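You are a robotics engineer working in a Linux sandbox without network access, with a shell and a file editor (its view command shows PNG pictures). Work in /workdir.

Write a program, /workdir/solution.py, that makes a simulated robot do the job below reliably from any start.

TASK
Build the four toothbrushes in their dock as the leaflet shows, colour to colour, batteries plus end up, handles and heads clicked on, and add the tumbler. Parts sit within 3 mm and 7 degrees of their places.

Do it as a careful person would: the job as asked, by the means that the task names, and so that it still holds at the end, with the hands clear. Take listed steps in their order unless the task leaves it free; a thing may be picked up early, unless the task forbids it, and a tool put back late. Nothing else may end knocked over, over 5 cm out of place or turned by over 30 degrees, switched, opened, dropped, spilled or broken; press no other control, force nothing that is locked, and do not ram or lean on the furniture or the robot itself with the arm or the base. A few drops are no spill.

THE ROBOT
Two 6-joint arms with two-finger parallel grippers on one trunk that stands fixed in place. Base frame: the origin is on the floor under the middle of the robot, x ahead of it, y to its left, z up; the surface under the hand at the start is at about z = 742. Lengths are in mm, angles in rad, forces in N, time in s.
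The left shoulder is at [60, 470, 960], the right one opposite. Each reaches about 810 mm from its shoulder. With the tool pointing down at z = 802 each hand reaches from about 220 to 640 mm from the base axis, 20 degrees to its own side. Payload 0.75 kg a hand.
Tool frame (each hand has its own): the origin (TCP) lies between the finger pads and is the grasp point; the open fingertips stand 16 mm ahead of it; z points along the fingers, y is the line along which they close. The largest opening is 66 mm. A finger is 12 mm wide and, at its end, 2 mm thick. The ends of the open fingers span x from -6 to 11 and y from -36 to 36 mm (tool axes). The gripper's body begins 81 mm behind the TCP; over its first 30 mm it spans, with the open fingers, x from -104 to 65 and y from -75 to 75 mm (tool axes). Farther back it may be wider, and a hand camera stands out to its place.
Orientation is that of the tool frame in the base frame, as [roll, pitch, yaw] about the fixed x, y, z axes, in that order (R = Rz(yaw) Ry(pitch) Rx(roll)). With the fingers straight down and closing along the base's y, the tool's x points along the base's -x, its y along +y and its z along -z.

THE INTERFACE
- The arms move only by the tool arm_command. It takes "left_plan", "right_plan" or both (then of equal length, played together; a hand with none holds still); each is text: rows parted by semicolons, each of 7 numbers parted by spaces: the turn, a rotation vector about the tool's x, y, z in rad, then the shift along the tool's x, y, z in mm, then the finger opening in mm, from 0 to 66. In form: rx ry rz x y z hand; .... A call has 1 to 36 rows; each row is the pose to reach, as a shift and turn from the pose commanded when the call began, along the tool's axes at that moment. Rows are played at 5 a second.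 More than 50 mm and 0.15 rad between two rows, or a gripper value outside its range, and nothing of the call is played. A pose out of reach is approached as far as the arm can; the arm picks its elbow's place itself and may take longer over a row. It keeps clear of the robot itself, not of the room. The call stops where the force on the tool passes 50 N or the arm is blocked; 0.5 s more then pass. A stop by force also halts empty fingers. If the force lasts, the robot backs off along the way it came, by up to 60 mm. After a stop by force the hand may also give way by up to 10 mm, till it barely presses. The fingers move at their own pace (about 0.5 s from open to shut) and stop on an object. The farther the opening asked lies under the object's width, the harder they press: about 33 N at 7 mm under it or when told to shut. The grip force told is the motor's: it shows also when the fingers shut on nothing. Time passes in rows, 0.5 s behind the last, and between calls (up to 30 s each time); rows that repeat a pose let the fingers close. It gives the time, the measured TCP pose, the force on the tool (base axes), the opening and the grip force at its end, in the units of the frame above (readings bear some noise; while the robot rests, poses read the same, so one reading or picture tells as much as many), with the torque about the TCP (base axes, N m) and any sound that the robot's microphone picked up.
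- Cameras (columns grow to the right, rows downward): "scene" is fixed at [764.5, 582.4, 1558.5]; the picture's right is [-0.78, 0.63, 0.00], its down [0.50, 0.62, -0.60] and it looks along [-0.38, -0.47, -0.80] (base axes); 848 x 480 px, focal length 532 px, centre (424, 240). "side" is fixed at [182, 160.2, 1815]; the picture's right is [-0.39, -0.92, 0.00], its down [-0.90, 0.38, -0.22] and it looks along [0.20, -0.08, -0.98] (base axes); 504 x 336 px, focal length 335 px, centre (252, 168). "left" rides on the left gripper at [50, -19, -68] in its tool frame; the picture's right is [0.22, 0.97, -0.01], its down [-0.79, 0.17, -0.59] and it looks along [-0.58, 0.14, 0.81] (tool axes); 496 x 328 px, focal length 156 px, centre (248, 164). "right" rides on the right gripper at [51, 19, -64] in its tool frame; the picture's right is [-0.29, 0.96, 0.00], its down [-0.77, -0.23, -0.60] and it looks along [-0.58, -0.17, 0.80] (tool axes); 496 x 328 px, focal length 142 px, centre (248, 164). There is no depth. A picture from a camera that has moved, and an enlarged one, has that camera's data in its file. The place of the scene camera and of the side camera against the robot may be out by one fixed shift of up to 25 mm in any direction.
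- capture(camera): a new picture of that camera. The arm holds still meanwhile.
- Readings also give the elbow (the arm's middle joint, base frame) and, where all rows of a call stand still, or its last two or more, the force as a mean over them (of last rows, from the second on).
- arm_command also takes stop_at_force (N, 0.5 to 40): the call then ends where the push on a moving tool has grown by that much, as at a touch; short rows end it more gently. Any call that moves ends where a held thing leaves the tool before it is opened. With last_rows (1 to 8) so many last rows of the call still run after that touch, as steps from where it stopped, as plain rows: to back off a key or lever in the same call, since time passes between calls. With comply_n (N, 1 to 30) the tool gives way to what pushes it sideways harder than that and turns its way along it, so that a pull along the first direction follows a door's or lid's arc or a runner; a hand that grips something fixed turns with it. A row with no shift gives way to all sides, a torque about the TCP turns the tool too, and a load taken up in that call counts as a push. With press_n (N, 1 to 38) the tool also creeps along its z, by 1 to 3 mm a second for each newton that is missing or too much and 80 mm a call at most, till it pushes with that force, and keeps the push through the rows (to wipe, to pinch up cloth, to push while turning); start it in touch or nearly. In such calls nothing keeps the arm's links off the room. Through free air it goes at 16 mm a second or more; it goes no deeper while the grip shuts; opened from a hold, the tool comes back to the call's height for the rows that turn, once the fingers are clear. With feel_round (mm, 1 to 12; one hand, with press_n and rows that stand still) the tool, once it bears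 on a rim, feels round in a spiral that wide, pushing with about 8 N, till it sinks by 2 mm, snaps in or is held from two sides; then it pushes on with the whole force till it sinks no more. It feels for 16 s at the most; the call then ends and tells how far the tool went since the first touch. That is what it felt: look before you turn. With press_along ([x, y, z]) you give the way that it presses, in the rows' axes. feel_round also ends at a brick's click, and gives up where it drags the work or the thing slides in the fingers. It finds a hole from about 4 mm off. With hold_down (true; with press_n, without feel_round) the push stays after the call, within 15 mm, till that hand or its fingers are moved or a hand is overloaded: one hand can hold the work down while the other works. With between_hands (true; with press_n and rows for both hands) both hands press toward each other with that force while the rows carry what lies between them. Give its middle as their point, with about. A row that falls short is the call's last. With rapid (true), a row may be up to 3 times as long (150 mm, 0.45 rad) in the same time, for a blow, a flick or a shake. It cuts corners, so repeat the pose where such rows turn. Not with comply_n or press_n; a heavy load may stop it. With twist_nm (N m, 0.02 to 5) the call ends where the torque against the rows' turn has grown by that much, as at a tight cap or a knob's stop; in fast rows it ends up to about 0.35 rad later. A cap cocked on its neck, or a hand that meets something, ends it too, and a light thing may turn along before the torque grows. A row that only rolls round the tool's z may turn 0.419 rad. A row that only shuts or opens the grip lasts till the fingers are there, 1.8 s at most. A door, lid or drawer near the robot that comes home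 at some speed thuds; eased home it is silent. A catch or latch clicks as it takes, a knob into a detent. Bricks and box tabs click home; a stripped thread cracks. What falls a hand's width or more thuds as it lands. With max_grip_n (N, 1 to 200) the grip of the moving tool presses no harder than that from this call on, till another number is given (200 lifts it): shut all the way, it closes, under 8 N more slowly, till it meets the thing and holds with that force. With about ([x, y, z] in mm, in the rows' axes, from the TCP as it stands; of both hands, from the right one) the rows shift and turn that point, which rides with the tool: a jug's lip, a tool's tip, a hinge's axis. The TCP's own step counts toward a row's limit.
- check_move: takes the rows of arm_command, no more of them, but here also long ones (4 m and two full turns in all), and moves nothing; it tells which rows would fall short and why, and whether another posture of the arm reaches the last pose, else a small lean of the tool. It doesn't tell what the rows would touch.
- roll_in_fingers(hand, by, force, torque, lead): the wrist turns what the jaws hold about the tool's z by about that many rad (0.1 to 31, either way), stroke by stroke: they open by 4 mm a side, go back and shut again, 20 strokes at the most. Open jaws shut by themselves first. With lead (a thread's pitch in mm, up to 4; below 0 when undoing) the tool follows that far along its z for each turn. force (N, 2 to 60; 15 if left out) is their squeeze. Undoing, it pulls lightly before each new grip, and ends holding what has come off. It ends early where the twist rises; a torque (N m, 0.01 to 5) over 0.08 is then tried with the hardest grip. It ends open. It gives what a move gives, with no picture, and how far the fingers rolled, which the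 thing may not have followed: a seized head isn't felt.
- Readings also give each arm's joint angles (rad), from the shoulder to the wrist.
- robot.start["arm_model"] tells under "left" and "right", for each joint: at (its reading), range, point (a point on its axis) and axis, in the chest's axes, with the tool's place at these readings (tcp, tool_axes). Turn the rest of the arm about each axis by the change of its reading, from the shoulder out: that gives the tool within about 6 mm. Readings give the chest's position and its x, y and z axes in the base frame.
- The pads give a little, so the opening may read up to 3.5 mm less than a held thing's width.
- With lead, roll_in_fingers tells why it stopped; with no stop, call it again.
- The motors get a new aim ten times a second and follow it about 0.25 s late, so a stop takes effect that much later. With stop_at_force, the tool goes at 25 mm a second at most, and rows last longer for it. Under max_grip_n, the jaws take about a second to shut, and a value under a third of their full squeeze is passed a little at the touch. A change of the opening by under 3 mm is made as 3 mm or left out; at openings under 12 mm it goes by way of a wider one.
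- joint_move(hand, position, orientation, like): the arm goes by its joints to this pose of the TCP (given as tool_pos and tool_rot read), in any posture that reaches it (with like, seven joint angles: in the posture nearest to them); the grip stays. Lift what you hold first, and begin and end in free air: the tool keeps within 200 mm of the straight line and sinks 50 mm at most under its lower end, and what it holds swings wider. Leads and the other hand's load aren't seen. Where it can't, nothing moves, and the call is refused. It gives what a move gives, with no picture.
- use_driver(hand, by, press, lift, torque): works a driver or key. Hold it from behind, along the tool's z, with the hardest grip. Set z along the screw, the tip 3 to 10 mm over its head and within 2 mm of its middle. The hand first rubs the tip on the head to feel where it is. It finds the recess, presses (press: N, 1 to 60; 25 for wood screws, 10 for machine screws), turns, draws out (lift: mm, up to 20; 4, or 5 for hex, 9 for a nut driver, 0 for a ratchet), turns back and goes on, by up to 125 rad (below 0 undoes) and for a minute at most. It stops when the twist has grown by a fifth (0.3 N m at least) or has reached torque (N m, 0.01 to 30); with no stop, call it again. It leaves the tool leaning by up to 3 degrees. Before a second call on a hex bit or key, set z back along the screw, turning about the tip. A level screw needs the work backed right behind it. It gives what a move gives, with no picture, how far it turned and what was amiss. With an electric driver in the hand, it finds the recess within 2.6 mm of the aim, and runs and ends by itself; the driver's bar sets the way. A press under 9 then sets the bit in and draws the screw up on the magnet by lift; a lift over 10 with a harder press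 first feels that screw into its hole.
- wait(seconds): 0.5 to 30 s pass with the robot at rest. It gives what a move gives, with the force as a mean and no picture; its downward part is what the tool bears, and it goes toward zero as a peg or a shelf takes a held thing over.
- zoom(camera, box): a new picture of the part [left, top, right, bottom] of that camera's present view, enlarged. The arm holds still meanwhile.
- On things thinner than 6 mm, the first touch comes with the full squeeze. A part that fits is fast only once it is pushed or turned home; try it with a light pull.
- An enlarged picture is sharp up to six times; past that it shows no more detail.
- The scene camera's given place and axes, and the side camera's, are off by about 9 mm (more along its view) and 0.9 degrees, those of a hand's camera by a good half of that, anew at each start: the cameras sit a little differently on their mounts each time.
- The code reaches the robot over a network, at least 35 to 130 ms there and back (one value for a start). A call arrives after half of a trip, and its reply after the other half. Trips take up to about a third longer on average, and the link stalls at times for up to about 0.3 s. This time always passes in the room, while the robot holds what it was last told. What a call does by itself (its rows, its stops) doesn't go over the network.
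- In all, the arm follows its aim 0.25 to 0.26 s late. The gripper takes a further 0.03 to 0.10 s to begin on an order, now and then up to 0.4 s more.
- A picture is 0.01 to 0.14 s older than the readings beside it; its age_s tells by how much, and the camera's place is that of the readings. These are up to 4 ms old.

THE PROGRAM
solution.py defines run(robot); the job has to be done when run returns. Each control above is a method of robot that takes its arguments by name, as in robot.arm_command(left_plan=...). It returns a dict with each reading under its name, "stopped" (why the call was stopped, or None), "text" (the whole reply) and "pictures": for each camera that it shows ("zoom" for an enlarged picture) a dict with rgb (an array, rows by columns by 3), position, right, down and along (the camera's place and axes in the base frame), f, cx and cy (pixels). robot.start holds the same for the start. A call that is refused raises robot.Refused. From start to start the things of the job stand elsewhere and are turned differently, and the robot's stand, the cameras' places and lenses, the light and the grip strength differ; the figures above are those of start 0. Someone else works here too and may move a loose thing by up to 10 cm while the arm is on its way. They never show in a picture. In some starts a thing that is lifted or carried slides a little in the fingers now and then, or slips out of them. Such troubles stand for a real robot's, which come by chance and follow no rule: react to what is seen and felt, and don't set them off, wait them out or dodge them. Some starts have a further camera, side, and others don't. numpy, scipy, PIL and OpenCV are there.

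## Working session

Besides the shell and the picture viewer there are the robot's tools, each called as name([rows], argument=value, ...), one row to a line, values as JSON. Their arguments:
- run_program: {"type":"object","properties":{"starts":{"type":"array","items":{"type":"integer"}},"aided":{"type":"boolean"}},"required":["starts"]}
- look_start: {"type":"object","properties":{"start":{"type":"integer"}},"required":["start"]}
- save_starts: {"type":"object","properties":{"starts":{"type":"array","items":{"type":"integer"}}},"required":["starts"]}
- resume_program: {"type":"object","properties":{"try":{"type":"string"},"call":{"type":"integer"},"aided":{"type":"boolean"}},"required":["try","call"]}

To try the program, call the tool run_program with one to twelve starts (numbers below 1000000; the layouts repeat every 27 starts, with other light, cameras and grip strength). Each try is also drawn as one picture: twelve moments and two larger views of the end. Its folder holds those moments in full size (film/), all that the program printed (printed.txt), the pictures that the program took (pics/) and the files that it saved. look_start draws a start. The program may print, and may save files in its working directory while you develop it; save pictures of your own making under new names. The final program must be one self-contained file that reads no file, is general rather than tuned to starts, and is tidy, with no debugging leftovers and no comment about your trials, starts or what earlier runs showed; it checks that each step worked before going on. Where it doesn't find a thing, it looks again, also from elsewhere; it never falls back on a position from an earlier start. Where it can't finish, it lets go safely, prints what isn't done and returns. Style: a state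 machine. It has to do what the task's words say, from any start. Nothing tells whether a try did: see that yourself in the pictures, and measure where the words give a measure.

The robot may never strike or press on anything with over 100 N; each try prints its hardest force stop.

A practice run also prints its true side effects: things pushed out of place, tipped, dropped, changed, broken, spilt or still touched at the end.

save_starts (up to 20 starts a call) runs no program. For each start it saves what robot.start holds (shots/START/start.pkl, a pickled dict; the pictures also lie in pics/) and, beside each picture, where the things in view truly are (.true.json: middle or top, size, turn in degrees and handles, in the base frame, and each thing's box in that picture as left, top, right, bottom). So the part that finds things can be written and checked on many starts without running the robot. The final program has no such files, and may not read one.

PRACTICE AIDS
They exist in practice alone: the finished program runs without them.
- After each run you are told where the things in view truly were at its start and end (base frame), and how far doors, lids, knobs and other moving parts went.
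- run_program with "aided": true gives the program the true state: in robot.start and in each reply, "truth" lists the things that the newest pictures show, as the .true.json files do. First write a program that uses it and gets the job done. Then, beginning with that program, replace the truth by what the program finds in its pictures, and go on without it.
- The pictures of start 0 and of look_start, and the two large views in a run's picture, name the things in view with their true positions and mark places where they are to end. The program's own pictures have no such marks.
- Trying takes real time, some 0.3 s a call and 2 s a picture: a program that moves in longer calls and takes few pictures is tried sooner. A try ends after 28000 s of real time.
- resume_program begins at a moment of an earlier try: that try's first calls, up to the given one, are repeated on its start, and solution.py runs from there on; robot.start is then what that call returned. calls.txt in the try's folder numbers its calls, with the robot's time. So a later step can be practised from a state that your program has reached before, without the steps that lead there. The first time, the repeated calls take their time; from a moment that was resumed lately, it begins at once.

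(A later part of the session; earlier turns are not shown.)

View /workdir/v/a.png

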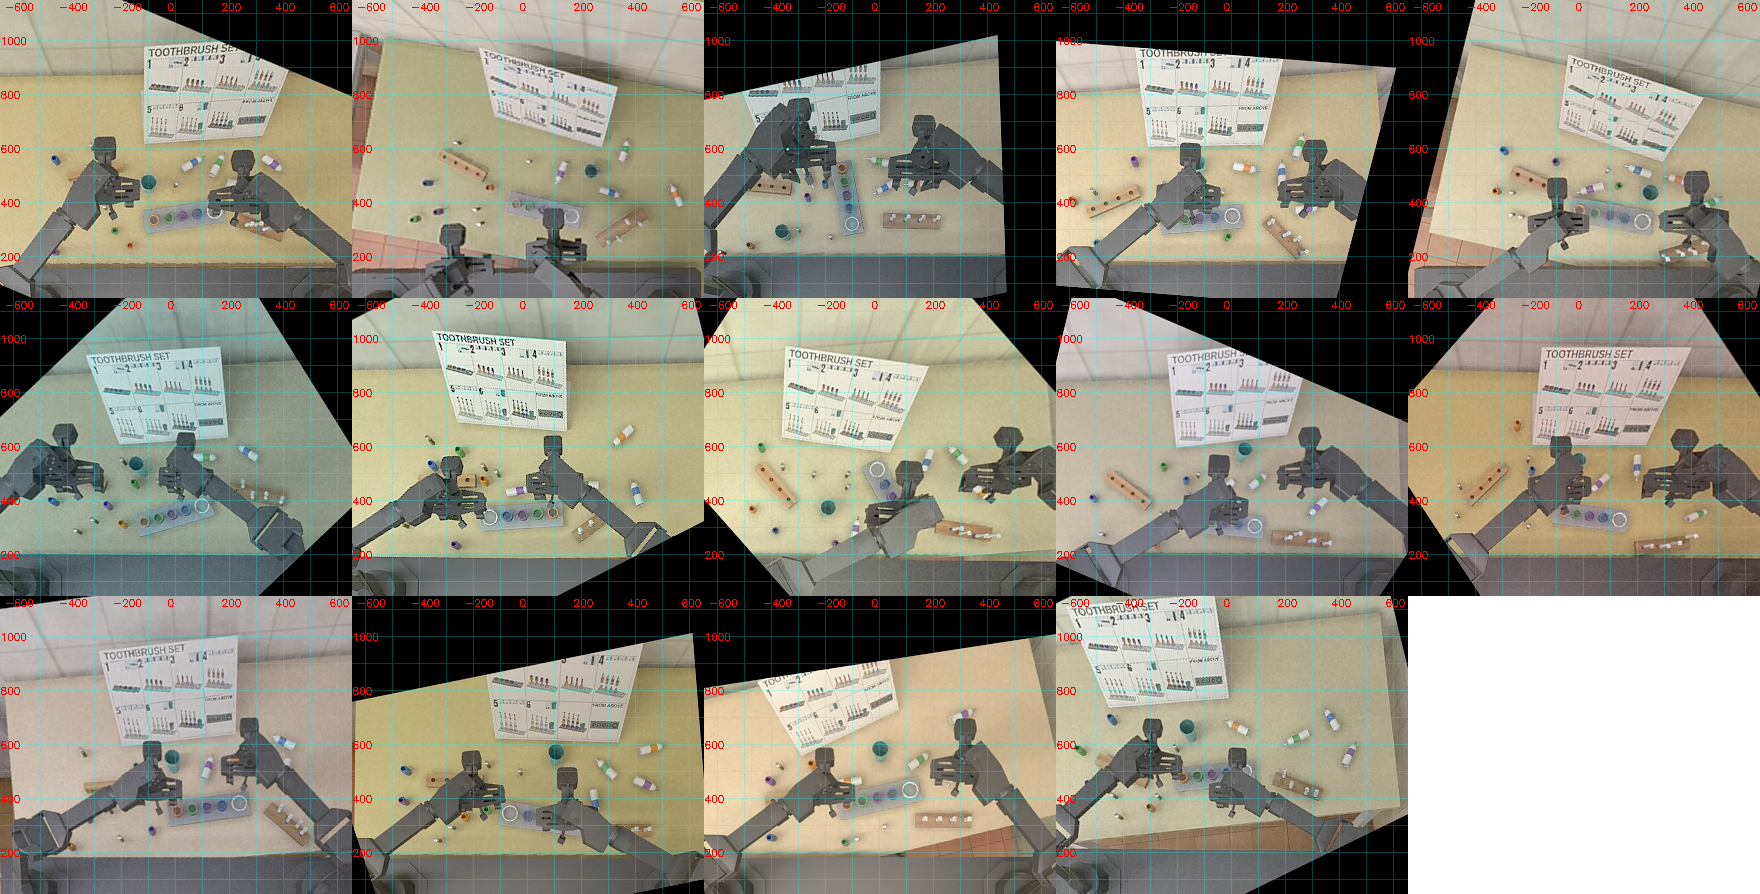

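```bash
cd /workdir && cat src/a_kin.py && ls -la . src dev runs
```

```text
import math
import re

import cv2
import numpy as np
from scipy import ndimage
from scipy.spatial import ConvexHull
from scipy.spatial.transform import Rotation

# ----------------------------------------------------------------------------
# Geometry and arm kinematics (mm, rad; poses are 4 x 4 matrices)
# ----------------------------------------------------------------------------

UP = np.array([0.0, 0.0, 1.0])


def unit(v):
    v = np.asarray(v, float)
    return v / np.maximum(np.linalg.norm(v, axis=-1, keepdims=True), 1e-12)


def wrap(angle):
    return (angle + np.pi) % (2 * np.pi) - np.pi


def exp_rot(v):
    return Rotation.from_rotvec(np.array(v, float)).as_matrix()


def log_rot(R):
    return Rotation.from_matrix(np.array(R)).as_rotvec()


def axis_rot(axis, angle):
    """Rotations about a coordinate axis (0, 1, 2), for an array of angles."""
    angle = np.asarray(angle, float)
    i, j = (axis + 1) % 3, (axis + 2) % 3
    R = np.zeros(angle.shape + (3, 3))
    R[..., axis, axis] = 1.0
    R[..., i, i] = R[..., j, j] = np.cos(angle)
    R[..., j, i] = np.sin(angle)
    R[..., i, j] = -R[..., j, i]
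    return R


def pose(R=np.eye(3), p=np.zeros(3)):
    R, p = np.asarray(R, float), np.asarray(p, float)
    T = np.zeros(np.broadcast_shapes(R.shape[:-2], p.shape[:-1]) + (4, 4))
    T[..., :3, :3], T[..., :3, 3], T[..., 3, 3] = R, p, 1.0
    return T


def inverse(T):
    Rt = np.swapaxes(T[..., :3, :3], -1, -2)
    return pose(Rt, -(Rt @ T[..., :3, 3:])[..., 0])


def apply(T, points):
    return np.asarray(points, float) @ np.swapaxes(T[..., :3, :3], -1, -2) + (
        T[..., None, :3, 3] if T.ndim > 2 else T[:3, 3])


def shifted(T, by):
    """The pose moved by a vector of the base frame."""
    return pose(T[..., :3, :3], T[..., :3, 3] + by)


def between(A, B, t):
    turn = log_rot(A[:3, :3].T @ B[:3, :3])
    return pose(A[:3, :3] @ exp_rot(turn * t), A[:3, 3] + t * (B[:3, 3] - A[:3, 3]))


def gap_between(A, B):
    """Distance and angle between two poses."""
    return (float(np.linalg.norm(A[:3, 3] - B[:3, 3])),
            float(np.linalg.norm(log_rot(A[:3, :3].T @ B[:3, :3]))))


class Kinematics:
    """Waist, shoulder, elbow and a ball wrist, measured from the robot's arm model."""

    def __init__(self, model, chest):
        used = [0, 1, 3, 4, 5, 6]
        points = np.array(model["point"])[used]
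        at = np.array(model["at"])[used]
        self.low, self.high = np.array(model["range"])[used].T
        self.sign = float(np.sign(model["axis"][0][2]))
        self.shoulder = points[1] + np.round(chest)
        upper = points[2] - points[1]
        self.upper = float(np.linalg.norm(upper))
        self.crank = math.acos(upper[2] / self.upper) * np.sign(
            upper[:2] @ [math.cos(at[0]), self.sign * math.sin(at[0])]) - at[1]
        self.fore = float(np.linalg.norm(points[4] - points[2]))
        self.hand = float(np.linalg.norm(np.array(model["tcp"]) - points[4]))

    def frames(self, q):
        """Tool pose, joint axes and a point on each axis."""
        q, s = np.asarray(q, float), self.sign
        waist = axis_rot(2, s * q[..., 0])
        upper = waist @ axis_rot(1, q[..., 1] + self.crank)
        fore = waist @ axis_rot(1, q[..., 1] + q[..., 2])
        rolled = fore @ axis_rot(2, s * q[..., 3])
        tool = rolled @ axis_rot(1, q[..., 4]) @ axis_rot(2, s * q[..., 5])
        elbow = self.shoulder + self.upper * upper[..., 2]
        wrist = elbow + self.fore * fore[..., 2]
        shoulder = np.broadcast_to(self.shoulder, elbow.shape)
        axes = np.stack([s * waist[..., 2], waist[..., 1], waist[..., 1], s * fore[..., 2],
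                         rolled[..., 1], s * tool[..., 2]], -2)
        points = np.stack([shoulder, shoulder, elbow, wrist, wrist, wrist], -2)
        return pose(tool, wrist + self.hand * tool[..., 2]), axes, points

    def forward(self, q):
        return self.frames(q)[0]

    def jacobian(self, q):
        """Rows: shift of the TCP, then turn, both in base axes."""
        T, axes, points = self.frames(q)
        return np.vstack([np.cross(axes, T[:3, 3] - points).T, axes.T])

    def solve(self, T, flipped=False):
        """Joint angles for tool poses; NaN where the wrist is out of reach."""
        s = self.sign
        w = T[..., :3, 3] - self.hand * T[..., :3, 2] - self.shoulder
        heading = np.arctan2(w[..., 1], w[..., 0])
        bend = ((w ** 2).sum(-1) - self.upper ** 2 - self.fore ** 2) / (2 * self.upper * self.fore)
        elbow = np.arccos(np.where(np.abs(bend) <= 1, bend, np.nan))
        shoulder = np.arctan2(np.hypot(w[..., 0], w[..., 1]), w[..., 2]) - np.arctan2(
            self.fore * np.sin(elbow), self.upper + self.fore * np.cos(elbow))
        fore = axis_rot(2, heading) @ axis_rot(1, shoulder + elbow)
        W = np.swapaxes(fore, -1, -2) @ T[..., :3, :3]
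        f = -1.0 if flipped else 1.0
        return np.stack([s * heading, shoulder - self.crank, elbow + self.crank,
                         s * np.arctan2(f * W[..., 1, 2], f * W[..., 0, 2]),
                         f * np.arccos(np.clip(W[..., 2, 2], -1, 1)),
                         s * np.arctan2(f * W[..., 2, 1], -f * W[..., 2, 0])], -1)

    def slack(self, q):
        """How far the joints are from their limits (negative if out of range or reach)."""
        return np.nan_to_num(np.minimum(q - self.low, self.high - q), nan=-1.0).min(-1)


def read_pose(reply, side):
    return pose(Rotation.from_euler("xyz", reply[side + "_tool_rot"]).as_matrix(),
                reply[side + "_tool_pos"])
.:
total 56
drwxr-xr-x  9 agent agent  4096 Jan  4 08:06 .
drwxr-xr-x 22 root  root   4096 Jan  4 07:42 ..
drwxr-xr-x  2 agent agent  4096 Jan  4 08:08 dev
drwxr-xr-x  2 agent agent  4096 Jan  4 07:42 pics
drwxr-xr-x  9 agent agent  4096 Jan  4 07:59 runs
drwxr-xr-x 16 agent agent  4096 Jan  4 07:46 shots
-rw-r--r--  1 agent agent 11163 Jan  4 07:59 solution.py
drwxr-xr-x  2 agent agent  4096 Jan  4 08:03 src
drwxr-xr-x  3 agent agent  4096 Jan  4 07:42 start0
-rw-r--r--  1 agent agent   233 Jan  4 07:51 tr.py
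drwxr-xr-x  2 agent agent  4096 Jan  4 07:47 v

dev:
total 532
drwxr-xr-x 2 agent agent   4096 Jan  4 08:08 .
drwxr-xr-x 9 agent agent   4096 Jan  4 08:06 ..
-rw-r--r-- 1 agent agent   1055 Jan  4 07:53 an1.py
-rw-r--r-- 1 agent agent   1213 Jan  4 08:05 an10.py
-rw-r--r-- 1 agent agent   2652 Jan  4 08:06 an11.py
-rw-r--r-- 1 agent agent   2331 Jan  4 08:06 an12.py
-rw-r--r-- 1 agent agent   2390 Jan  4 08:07 an13.py
-rw-r--r-- 1 agent agent   1387 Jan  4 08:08 an14.py
-rw-r--r-- 1 agent agent   1299 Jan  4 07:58 an2.py
-rw-r--r-- 1 agent agent   1451 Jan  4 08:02 an3.py
-rw-r--r-- 1 agent agent    916 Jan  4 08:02 an4.py
-rw-r--r-- 1 agent agent    435 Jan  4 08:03 an5.py
-rw-r--r-- 1 agent agent    988 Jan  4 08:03 an6.py
-rw-r--r-- 1 agent agent   2629 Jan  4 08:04 an7.py
-rw-r--r-- 1 agent agent   1749 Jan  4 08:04 an8.py
-rw-r--r-- 1 agent agent    882 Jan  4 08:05 an9.py
-rw-r--r-- 1 agent agent   2265 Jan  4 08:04 ba.py
-rw-r--r-- 1 agent agent   1388 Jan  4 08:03 common.py
-rw-r--r-- 1 agent agent   3297 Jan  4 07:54 exp1.py
-rw-r--r-- 1 agent agent   3078 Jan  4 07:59 exp2.py
-rw-r--r-- 1 agent agent   1658 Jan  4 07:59 exp_base.py
-rw-r--r-- 1 agent agent 435654 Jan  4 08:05 kin.pkl
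-rw-r--r-- 1 agent agent    901 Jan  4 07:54 logger.py
-rw-r--r-- 1 agent agent   8912 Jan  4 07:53 o.npy
-rw-r--r-- 1 agent agent   1604 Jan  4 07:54 plot.py

runs:
total 36
drwxr-xr-x 9 agent agent 4096 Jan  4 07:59 .
drwxr-xr-x 9 agent agent 4096 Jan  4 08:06 ..
drwxr-xr-x 4 agent agent 4096 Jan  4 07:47 002_start1
drwxr-xr-x 4 agent agent 4096 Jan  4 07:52 003_start1
drwxr-xr-x 4 agent agent 4096 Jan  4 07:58 004_start0
drwxr-xr-x 4 agent agent 4096 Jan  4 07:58 004_start1
drwxr-xr-x 4 agent agent 4096 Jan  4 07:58 004_start6
drwxr-xr-x 4 agent agent 4096 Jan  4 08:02 005_start12
drwxr-xr-x 4 agent agent 4096 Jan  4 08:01 005_start2

src:
total 40
drwxr-xr-x 2 agent agent  4096 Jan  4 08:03 .
drwxr-xr-x 9 agent agent  4096 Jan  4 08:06 ..
-rw-r--r-- 1 agent agent  5563 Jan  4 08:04 a_kin.py
-rw-r--r-- 1 agent agent 17413 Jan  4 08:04 b_vision.py
-rw-r--r-- 1 agent agent  3712 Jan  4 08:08 c_parts.py
```

```bash
cd /workdir && cat src/b_vision.py src/c_parts.py
```

```text
from a_kin import *  # DEV


# ----------------------------------------------------------------------------
# Pictures, solids and fitting solids to the edges in pictures
# ----------------------------------------------------------------------------

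ORANGE, GREEN, PURPLE, BLUE, TEAL, YELLOW, WHITE, BLACK, GREY, UNKNOWN, OWN = range(11)
COLOUR_NAMES = ("orange", "green", "purple", "blue")
HUES = np.radians([-32.0, -125.0, 62.0, 148.0, 183.0, -78.0])  # in the (ln R/G, ln B/G) plane


def colour_features(rgb):
    """ln R/G, ln B/G and ln of the brightness."""
    ln = np.log(rgb + 10.0)
    return ln[..., 0] - ln[..., 1], ln[..., 2] - ln[..., 1], ln.mean(-1)


def affinity(rgb, material):
    """The higher, the more a colour is like the material."""
    a, b, light = colour_features(rgb)
    hue = HUES[np.minimum(material, YELLOW)]
    c, s = np.cos(hue), np.sin(hue)
    tinted = a * c + b * s - 0.8 * np.abs(b * c - a * s)
    plain = 0.7 * light * ((material == WHITE) * 1.0 - (material == BLACK)) - np.hypot(a, b)
    return np.where(material <= YELLOW, tinted, np.where(material == UNKNOWN, 0.0, plain))


def camera_pose(picture):
    u, _, vt = np.linalg.svd(np.c_[picture["right"], picture["down"], picture["along"]])
    return pose(u @ vt, picture["position"])


class View:
    """A picture, the pose of its camera and the pixels that the fingers leave free."""

    def __init__(self, picture, T=None, balance=(1.0, 1.0, 1.0)):
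        self.rgb = cv2.GaussianBlur(np.asarray(picture["rgb"], np.float32), (0, 0), 0.7)
        self.rgb *= np.asarray(balance, np.float32)
        self.f = float(picture["f"])
        self.centre = np.array([picture["cx"], picture["cy"]]) - 0.5
        self.T = camera_pose(picture) if T is None else T
        self.free = np.zeros(self.rgb.shape[:2], np.uint8)
        self.free[3:-3, 3:-3] = 1

    @property
    def eye(self):
        return self.T[:3, 3]

    def depth(self, points):
        return (np.asarray(points) - self.eye) @ self.T[:3, 2]

    def project(self, points):
        c = (np.asarray(points) - self.eye) @ self.T[:3, :3]
        return self.centre + self.f * c[..., :2] / np.maximum(c[..., 2:], 1e-3)

    def rays(self, pixels):
        xy = (np.asarray(pixels, float) - self.centre) / self.f
        return unit(np.concatenate([xy, np.ones_like(xy[..., :1])], -1) @ self.T[:3, :3].T)

    def at_height(self, pixels, z):
        d = self.rays(pixels)
        return self.eye + d * ((z - self.eye[2]) / np.minimum(d[..., 2], -1e-3))[..., None]

    def colours(self, pixels):
        """Colours at pixels given as an array of rows by columns by 2."""
        return cv2.remap(self.rgb, np.asarray(pixels, np.float32), None, cv2.INTER_LINEAR,
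                         borderMode=cv2.BORDER_REPLICATE)

    def shows(self, pixels):
        rows, columns = self.free.shape
        u = np.clip(np.round(pixels[..., 0]), 0, columns - 1).astype(int)
        v = np.clip(np.round(pixels[..., 1]), 0, rows - 1).astype(int)
        return self.free[v, u] > 0

    def hide(self, points, margin):
        """Mark the convex hull of some points as not to be used."""
        points = points[self.depth(points) > 2.0]
        if len(points) > 2:
            hull = cv2.convexHull(np.clip(self.project(points), -2e4, 2e4).round().astype(np.int32))
            cv2.fillConvexPoly(self.free, hull, 0)
            cv2.polylines(self.free, [hull], True, 0, max(1, int(2 * margin)))


class Lathe:
    """A solid of revolution about z.

    Each row is a corner of the profile: radius, height, whether it shows as a line,
    and the material and shade of the face that leads on to the next corner.
    """

    def __init__(self, rows, scale):
        rows = np.array(rows, float)
        self.r, self.z = rows[:, 0] * scale, rows[:, 1] * scale
        self.sharp = rows[:, 2] > 0
        self.material, self.shade = rows[:-1, 3].astype(int), rows[:-1, 4]
        self.dr, self.dz = np.diff(self.r), np.diff(self.z)
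        self.length = np.hypot(self.dr, self.dz)
        self.nr, self.nz = self.dz / self.length, -self.dr / self.length
        self.offset = self.nr * self.r[:-1] + self.nz * self.z[:-1]
        self.middle = np.array([0, 0, (self.z.min() + self.z.max()) / 2])
        self.reach = float(np.hypot(self.r, self.z - self.middle[2]).max())

    def hit(self, eye, rays):
        """Distance along each ray to the solid, and the face met."""
        d = rays[:, None, :]
        k0, k1, n2 = self.offset - self.nz * eye[2], -self.nz * d[..., 2], self.nr ** 2
        flat = d[..., 0] ** 2 + d[..., 1] ** 2
        cross, out = eye[0] * d[..., 0] + eye[1] * d[..., 1], eye[0] ** 2 + eye[1] ** 2
        a, b, c = n2 * flat - k1 ** 2, n2 * cross - k0 * k1, n2 * out - k0 ** 2
        root = np.sqrt(np.maximum(b * b - a * c, 0))
        t = np.stack([-b - root, -b + root]) / np.where(np.abs(a) < 1e-12, 1e-12, a)
        r = np.sqrt(np.maximum(out + t * (2 * cross + t * flat), 0)) - self.r[:-1]
        z = eye[2] + t * d[..., 2] - self.z[:-1]
        along = (r * self.dr + z * self.dz) / self.length ** 2
        on = (np.abs(r * self.nr + z * self.nz) < 1e-3) & (along >= 0) & (along <= 1) & (t > 1)
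        t = np.where(on, t, np.inf).min(0)
        return t.min(1), t.argmin(1)

    def outline(self, eye, step):
        """Points on the lines that the solid shows from there, their directions and labels."""
        points, tangents, labels = [], [], []
        out, bearing = math.hypot(eye[0], eye[1]), math.atan2(eye[1], eye[0])
        for i in np.flatnonzero(self.r > 0.5):
            angle = np.linspace(0, 2 * np.pi, int(np.clip(6.3 * self.r[i] / step, 10, 48)), False)
            if not self.sharp[i]:
                faces = [max(i - 1, 0), min(i, len(self.dr) - 1)]
                facing = (self.nr[faces, None] * out * np.cos(angle - bearing)
                          + (self.nz[faces] * eye[2] - self.offset[faces])[:, None])
                angle = angle[facing[0] * facing[1] < 0]
            c, s = np.cos(angle), np.sin(angle)
            points.append(np.c_[self.r[i] * c, self.r[i] * s, np.full_like(c, self.z[i])])
            tangents.append(np.c_[-s, c, 0 * c])
            labels.append(np.full_like(c, i))
        for i in np.flatnonzero(self.length > step):
            grazing = (self.offset[i] - self.nz[i] * eye[2]) / (self.nr[i] * out + 1e-9)
            if abs(grazing) < 1 and self.nr[i] > 0:
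                count = int(min(self.length[i] / step, 14))
                u = (np.arange(count) + 0.5) / count
                r, z = self.r[i] + u * self.dr[i], self.z[i] + u * self.dz[i]
                for angle in (bearing - math.acos(grazing), bearing + math.acos(grazing)):
                    c, s = math.cos(angle), math.sin(angle)
                    points.append(np.c_[r * c, r * s, z])
                    tangents.append(np.tile(unit([self.dr[i] * c, self.dr[i] * s, self.dz[i]]),
                                            (count, 1)))
                    labels.append(i + u)
        return np.vstack(points), np.vstack(tangents), np.concatenate(labels)


class Convex:
    """The convex hull of some corners; only its edges above a given z are used as lines."""

    def __init__(self, corners, material, lowest):
        hull = ConvexHull(corners)
        self.planes = hull.equations
        self.material = np.full(len(self.planes), material)
        self.shade = np.zeros(len(self.planes))
        self.middle = corners.mean(0)
        self.reach = float(np.linalg.norm(corners - self.middle, axis=1).max())
        self.lines = []
        for i, neighbours in enumerate(hull.neighbors):
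            for k, j in enumerate(neighbours):
                ends = corners[np.delete(hull.simplices[i], k)]
                if i < j and ends[:, 2].mean() > lowest:
                    self.lines.append((i, j, *ends))

    def hit(self, eye, rays):
        closing = rays @ self.planes[:, :3].T + 1e-12
        t = -(self.planes @ np.r_[eye, 1]) / closing
        enter = np.where(closing < 0, t, -np.inf)
        near, far = enter.max(1), np.where(closing > 0, t, np.inf).min(1)
        return np.where((near < far) & (near > 1), near, np.inf), enter.argmax(1)

    def outline(self, eye, step):
        facing = self.planes @ np.r_[eye, 1]
        points, tangents = [np.zeros((0, 3))], [np.zeros((0, 3))]
        for i, j, a, b in self.lines:
            count = int(min(np.linalg.norm(b - a) / step, 30))
            if facing[i] * facing[j] < 0 and count:
                points.append(a + np.outer((np.arange(count) + 0.5) / count, b - a))
                tangents.append(np.tile(unit(b - a), (count, 1)))
        points = np.vstack(points)
        return points, np.vstack(tangents), np.zeros(len(points))


def placed(model, T):
    """A model is a list of (solid, pose, own colour); this gives it at another pose."""
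    return [(solid, T @ L, colour) for solid, L, colour in model]


def cast(eye, rays, model):
    """Distance, material, shade and index of the first solid along each ray."""
    distance, material = np.full(len(rays), np.inf), np.full(len(rays), UNKNOWN)
    shade, index = np.zeros(len(rays)), np.full(len(rays), -1)
    for k, (solid, T, colour) in enumerate(model):
        local_eye, local = (eye - T[:3, 3]) @ T[:3, :3], rays @ T[:3, :3]
        to_middle = solid.middle - local_eye
        near = np.flatnonzero(to_middle @ to_middle - (local @ to_middle) ** 2 < solid.reach ** 2)
        if len(near):
            t, face = solid.hit(local_eye, local[near])
            first = t < distance[near]
            near, face = near[first], face[first]
            distance[near], shade[near], index[near] = t[first], solid.shade[face], k
            material[near] = np.where(solid.material[face] == OWN, colour, solid.material[face])
    return distance, material, shade, index


class Edges:
    """The edge points of a model that one view can see, with what lies on either side."""

    def __init__(self, view, model, T, others=(), spacing=4.0):
        self.view = view
        solids = placed(model, T)
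        found = []
        for k, (solid, S, _) in enumerate(solids):
            eye = (view.eye - S[:3, 3]) @ S[:3, :3]
            step = spacing * max(view.depth(apply(S, solid.middle)), 30.0) / view.f
            points, tangents, labels = solid.outline(eye, step)
            found.append(np.c_[apply(S, points), tangents @ S[:3, :3].T, labels, 0 * labels + k])
        found = np.vstack(found)
        found = found[(view.depth(found[:, :3]) > 10) & view.shows(view.project(found[:, :3]))]
        points, owner = found[:, :3], found[:, 7].astype(int)
        pixels = view.project(points)
        normal = unit(view.project(points + 0.01 * found[:, 3:6]) - pixels) @ [[0, 1], [-1, 0]]
        probes = pixels + np.array([-2.2, -0.3, 0.3, 2.2])[:, None, None] * normal
        distance, material, shade, index = (a.reshape(4, -1) for a in cast(
            view.eye, view.rays(probes.reshape(-1, 2)), solids + list(others)))
        own = np.linalg.norm(points - view.eye, axis=1)
        slack = 1.0 + own / view.f
        seen = distance[1:3].max(0) > own - slack
        seen &= ~((distance < own - 4 * slack) & (index != owner)).any(0)
        steady = (material[0] == material[1]) & (material[2] == material[3])
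        crease = (shade[1] != shade[2]) & (shade[0] == shade[1]) & (shade[2] == shade[3])
        keep = seen & steady & ((material[1] != material[2]) | crease)
        self.points = apply(inverse(T), points[keep])
        self.normal, self.owner, self.label = normal[keep], owner[keep], found[keep, 6]
        self.before, self.after = material[1, keep, None], material[2, keep, None]
        self.brighter = np.sign(shade[2] - shade[1])[keep, None] * (self.before == self.after)

    def quality(self, before, after):
        """How well the colours on both sides suit each edge, from 0 to 1."""
        gain = (affinity(before, self.before) - affinity(after, self.before)
                + affinity(after, self.after) - affinity(before, self.after)
                + self.brighter * np.log((after.sum(-1) + 30) / (before.sum(-1) + 30)))
        step = np.linalg.norm(after - before, axis=-1)
        gain = np.maximum(gain + 0.02, 0)
        return step / (step + 14.0) * gain / (gain + 0.12)

    def best_shift(self, T, reach):
        """The shift in the picture, up to `reach` pixels, that suits the edges best."""
        pixels = self.view.project(apply(T, self.points))[:, None]
        shift, step = np.zeros(2), max(reach / 7.0, 1.5)
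        for count in (int(math.ceil(reach / step)), 2):
            span = np.arange(-count, count + 1) * step
            grid = shift + np.stack(np.meshgrid(span, span), -1).reshape(-1, 2)
            across = self.normal[:, None] * (1.5 + 0.6 * step)
            score = self.quality(self.view.colours(pixels + grid - across),
                                 self.view.colours(pixels + grid + across))
            score = np.where(self.view.shows(pixels + grid), score, 0.2).mean(0)
            shift = grid[np.argmax(score * (1 - 0.1 * (grid ** 2).sum(1) / reach ** 2))]
            step /= 2.5
        return shift

    def match(self, T, reach, shift=0.0):
        """For each edge point the pixel of the picture's edge across it, and its quality."""
        pixels = self.view.project(apply(T, self.points)) + shift
        t = np.arange(-2 * int(reach) - 6, 2 * int(reach) + 7) * 0.5
        line = pixels[:, None] + t[None, :, None] * self.normal[:, None]
        beside = (self.normal @ [[0, 1], [-1, 0]])[:, None]
        rgb = sum(self.view.colours(line + k * beside) for k in (-1, 0, 1)) / 3
        slope = np.linalg.norm(rgb[:, 6:-2] - rgb[:, 2:-6], axis=-1)
        quality = self.quality(rgb[:, :-8], rgb[:, 8:]) * slope / (slope + 4.0)
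        quality *= self.view.shows(line[:, 4:-4])
        peak = (slope[:, 1:-1] >= slope[:, :-2]) & (slope[:, 1:-1] > slope[:, 2:])
        quality, t = quality[:, 1:-1] * peak, t[5:-5]
        best = np.argmax(quality * np.exp(-0.7 * (t / reach) ** 2), 1)
        rows = np.arange(len(best))
        left, top, right = (slope[rows, best + k] for k in range(3))
        fine = np.clip(0.25 * (right - left) / np.maximum(2 * top - left - right, 1e-6), -0.3, 0.3)
        return pixels + (t[best] + fine)[:, None] * self.normal, quality[rows, best]

    def residuals(self, T, targets):
        """Pixels from the model's edges to the targets, and their change with a twist of T."""
        view = self.view
        M = inverse(view.T) @ T
        c = apply(M, self.points)
        xy = c[:, :2] / c[:, 2:]
        across = (np.c_[self.normal, -(self.normal * xy).sum(1)] * view.f / c[:, 2:]) @ M[:3, :3]
        return (((targets - view.centre - view.f * xy) * self.normal).sum(1),
                np.c_[across, np.cross(self.points, across)])


def spread(shift, turn, axes=np.eye(3), about=np.zeros(3)):
    """Information matrix of a pose that is known to so many mm and degrees.

    The figures hold along and about the given axes, at a point of the model.
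    """
    sigma = np.r_[np.broadcast_to(shift, 3), np.radians(np.broadcast_to(turn, 3))]
    A = np.zeros((6, 6))
    A[:3, :3] = A[3:, 3:] = axes.T
    A[:3, 3:] = axes.T @ np.cross(about, np.eye(3))
    A /= sigma[:, None]
    return A.T @ A


def twist_between(A, B):
    D = inverse(A) @ B
    return np.r_[D[:3, 3], log_rot(D[:3, :3])]


class Fit:
    """The pose of a model, fitted to its edges in one or more views.

    `share` tells which part of the expected edges was found where the model puts them.
    """

    def __init__(self, views, model, guess, prior, others=(), search=6.0):
        self.T, self.information, self.share, self.count = guess, prior, 0.0, 0
        self.guess, self.prior = guess, prior
        self.edges, self.matches = [], []
        for stage, (reach, width) in enumerate(((7, 3.0), (5, 1.5), (3, 0.8), (2, 0.5), (2, 0.5))):
            if stage in (0, 2):
                edges = [Edges(v, model, self.T, others, 4.0 if stage else 7.0) for v in views]
                self.edges = [e for e in edges if len(e.points) >= 6]
                if not self.edges:
                    return
            self.matches = []
            for e in self.edges:
                span = search * e.view.f / np.median(e.view.depth(apply(self.T, e.points)))
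                shift = e.best_shift(self.T, span) if stage == 0 and span > 3 else 0.0
                self.matches.append(e.match(self.T, reach, shift))
            for w in (30.0, 8.0, width, width) if stage == 0 else (2 * width, width, width):
                self.improve(w)
        good = np.concatenate(self.inliers())
        self.share, self.count = float(good.mean()), int(good.sum())

    def inliers(self):
        return [(np.abs(e.residuals(self.T, targets)[0]) < 1.2) & (quality > 0.1)
                for e, (targets, quality) in zip(self.edges, self.matches)]

    def improve(self, width):
        H, g = self.prior.copy(), self.prior @ twist_between(self.T, self.guess)
        for e, (targets, quality) in zip(self.edges, self.matches):
            r, J = e.residuals(self.T, targets)
            w = quality / (1 + (r / width) ** 2 / 2) ** 2 / min(width + 0.3, 2.5) ** 2
            H += J.T @ (w[:, None] * J)
            g += J.T @ (w * r)
        step = np.linalg.solve(H, g)
        self.T, self.information = self.T @ pose(exp_rot(step[3:]), step[:3]), H
from b_vision import *  # DEV


# ----------------------------------------------------------------------------
# The shapes of the set, for a dock 300 mm long; its true size is measured
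# ----------------------------------------------------------------------------

PROFILES = {
    "socket": [(18.3, 16, 1, OWN, 0), (18.55, 34.6, 0, OWN, 1), (17.8, 35.3, 0, OWN, 1),
               (15.4, 35.3, 0, OWN, 1), (14.2, 33.3, 1, OWN, -1), (14.5, 16, 1, OWN, 0)],
    "ring": [(28.0, 16, 0, WHITE, 0), (28.05, 26, 1, WHITE, 1), (23.6, 26, 1, WHITE, 0),
             (23.7, 16, 0, WHITE, 0)],
    "barrel": [(0, 0, 0, OWN, 0), (13.5, 0, 0, OWN, 0), (13.45, 37, 0, OWN, 0),
               (10.55, 37, 0, OWN, 0), (10.65, 44.4, 0, OWN, 0), (9.8, 45.4, 0, OWN, 0),
               (8.7, 45.4, 0, OWN, 0), (7.9, 44.3, 1, OWN, -1), (7.9, 5, 0, OWN, -1),
               (0, 5, 0, OWN, 0)],
    "battery": [(0, 0, 0, GREY, 0), (7.15, 0, 1, BLACK, 0), (7.25, 36.5, 1, YELLOW, 0),
                (7.25, 50, 1, GREY, 0), (0, 51, 0, GREY, 0)],
    "handle": [(0, 36, 0, WHITE, -1), (11.7, 36, 0, WHITE, -1), (11.7, 0, 0, WHITE, 0),
               (13.6, 0, 0, WHITE, 0), (13.57, 35.4, 1, OWN, 0), (12.5, 62.2, 1, WHITE, 0),
               (11.3, 73.7, 0, WHITE, 0), (7.6, 81.1, 0, WHITE, 0), (3.05, 81.1, 0, GREY, 0),
               (3.05, 96.3, 0, GREY, 0), (1.15, 98.5, 0, GREY, 0), (0, 98.5, 0, GREY, 0)],
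    "head": [(0, 0, 0, OWN, 0), (6.95, 0, 0, OWN, 0), (7.05, 19.6, 1, WHITE, 0),
             (4.2, 36.4, 0, WHITE, 0), (3.3, 62, 0, WHITE, 0), (0, 62, 0, WHITE, 0)],
    "brush": [(0, -4.5, 0, WHITE, 0), (4.3, -4.3, 0, WHITE, 0), (7, -2, 0, WHITE, 0),
              (7, 3, 0, WHITE, 0), (6.1, 3.2, 0, WHITE, 0), (6.15, 10.9, 0, WHITE, 0),
              (3.9, 10.9, 1, OWN, 0), (0, 10.9, 0, OWN, 0)],
    "tumbler": [(0, 0, 0, TEAL, 0), (21.3, 0, 0, TEAL, 0), (27.65, 77.8, 1, TEAL, 1),
                (25.55, 77.8, 1, TEAL, -1), (19.5, 3, 0, TEAL, -1), (0, 3, 0, TEAL, 0)],
}
PLATE = (299.3, 86.6, 16.0)
BEVEL = 1.5
SEATS = (-114.0, -60.0, -6.0, 48.0, 111.2)  # along the dock: four sockets, then the ring
BRUSH_HEIGHT = 67.0
# Sections of a finger in the tool's frame: z, x from and to, y from and to beyond the opening.
FINGER = [(16.0, -1.15, 8.7, 0.0, 1.62), (-15.0, -12.25, 14.9, 3.08, 15.25),
          (-45.0, -24.0, 26.0, 3.0, 23.0), (-62.0, -24.0, 27.0, 3.0, 23.0)]


def part_model(kind, colour, scale):
    """A part stands on z = 0; the bristles of a head point along -y."""
    model = [(Lathe(PROFILES[kind], scale), np.eye(4), colour)]
    if kind == "head":
        model.append((Lathe(PROFILES["brush"], scale),
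                      pose(axis_rot(0, np.pi / 2), [0, 0, BRUSH_HEIGHT * scale]), colour))
    return model


def dock_model(colours, scale):
    """The dock stands on z = 0; its x points to the ring and its -y to the front."""
    model = [(Lathe(PROFILES["socket" if i < 4 else "ring"], scale),
              pose(p=[x * scale, 0, 0]), colours[i] if i < 4 else WHITE)
             for i, x in enumerate(SEATS)]
    corners = [(x * (PLATE[0] / 2 - inset), y * (PLATE[1] / 2 - inset), z)
               for x in (-1, 1) for y in (-1, 1)
               for inset, z in ((0, 0), (0, PLATE[2] - BEVEL), (BEVEL, PLATE[2]))]
    return model + [(Convex(np.array(corners) * scale, GREY, 10.0), np.eye(4), GREY)]


def finger_corners(opening, sign, sections=FINGER):
    return np.array([(x, sign * (opening / 2 + y), z) for z, back, front, inner, outer in sections
                     for x in (back, front) for y in (inner, outer)])


def fingertips_model(opening):
    return [(Convex(finger_corners(opening, sign, FINGER[:2]), BLACK, -5.0), np.eye(4), BLACK)
            for sign in (-1, 1)]
```

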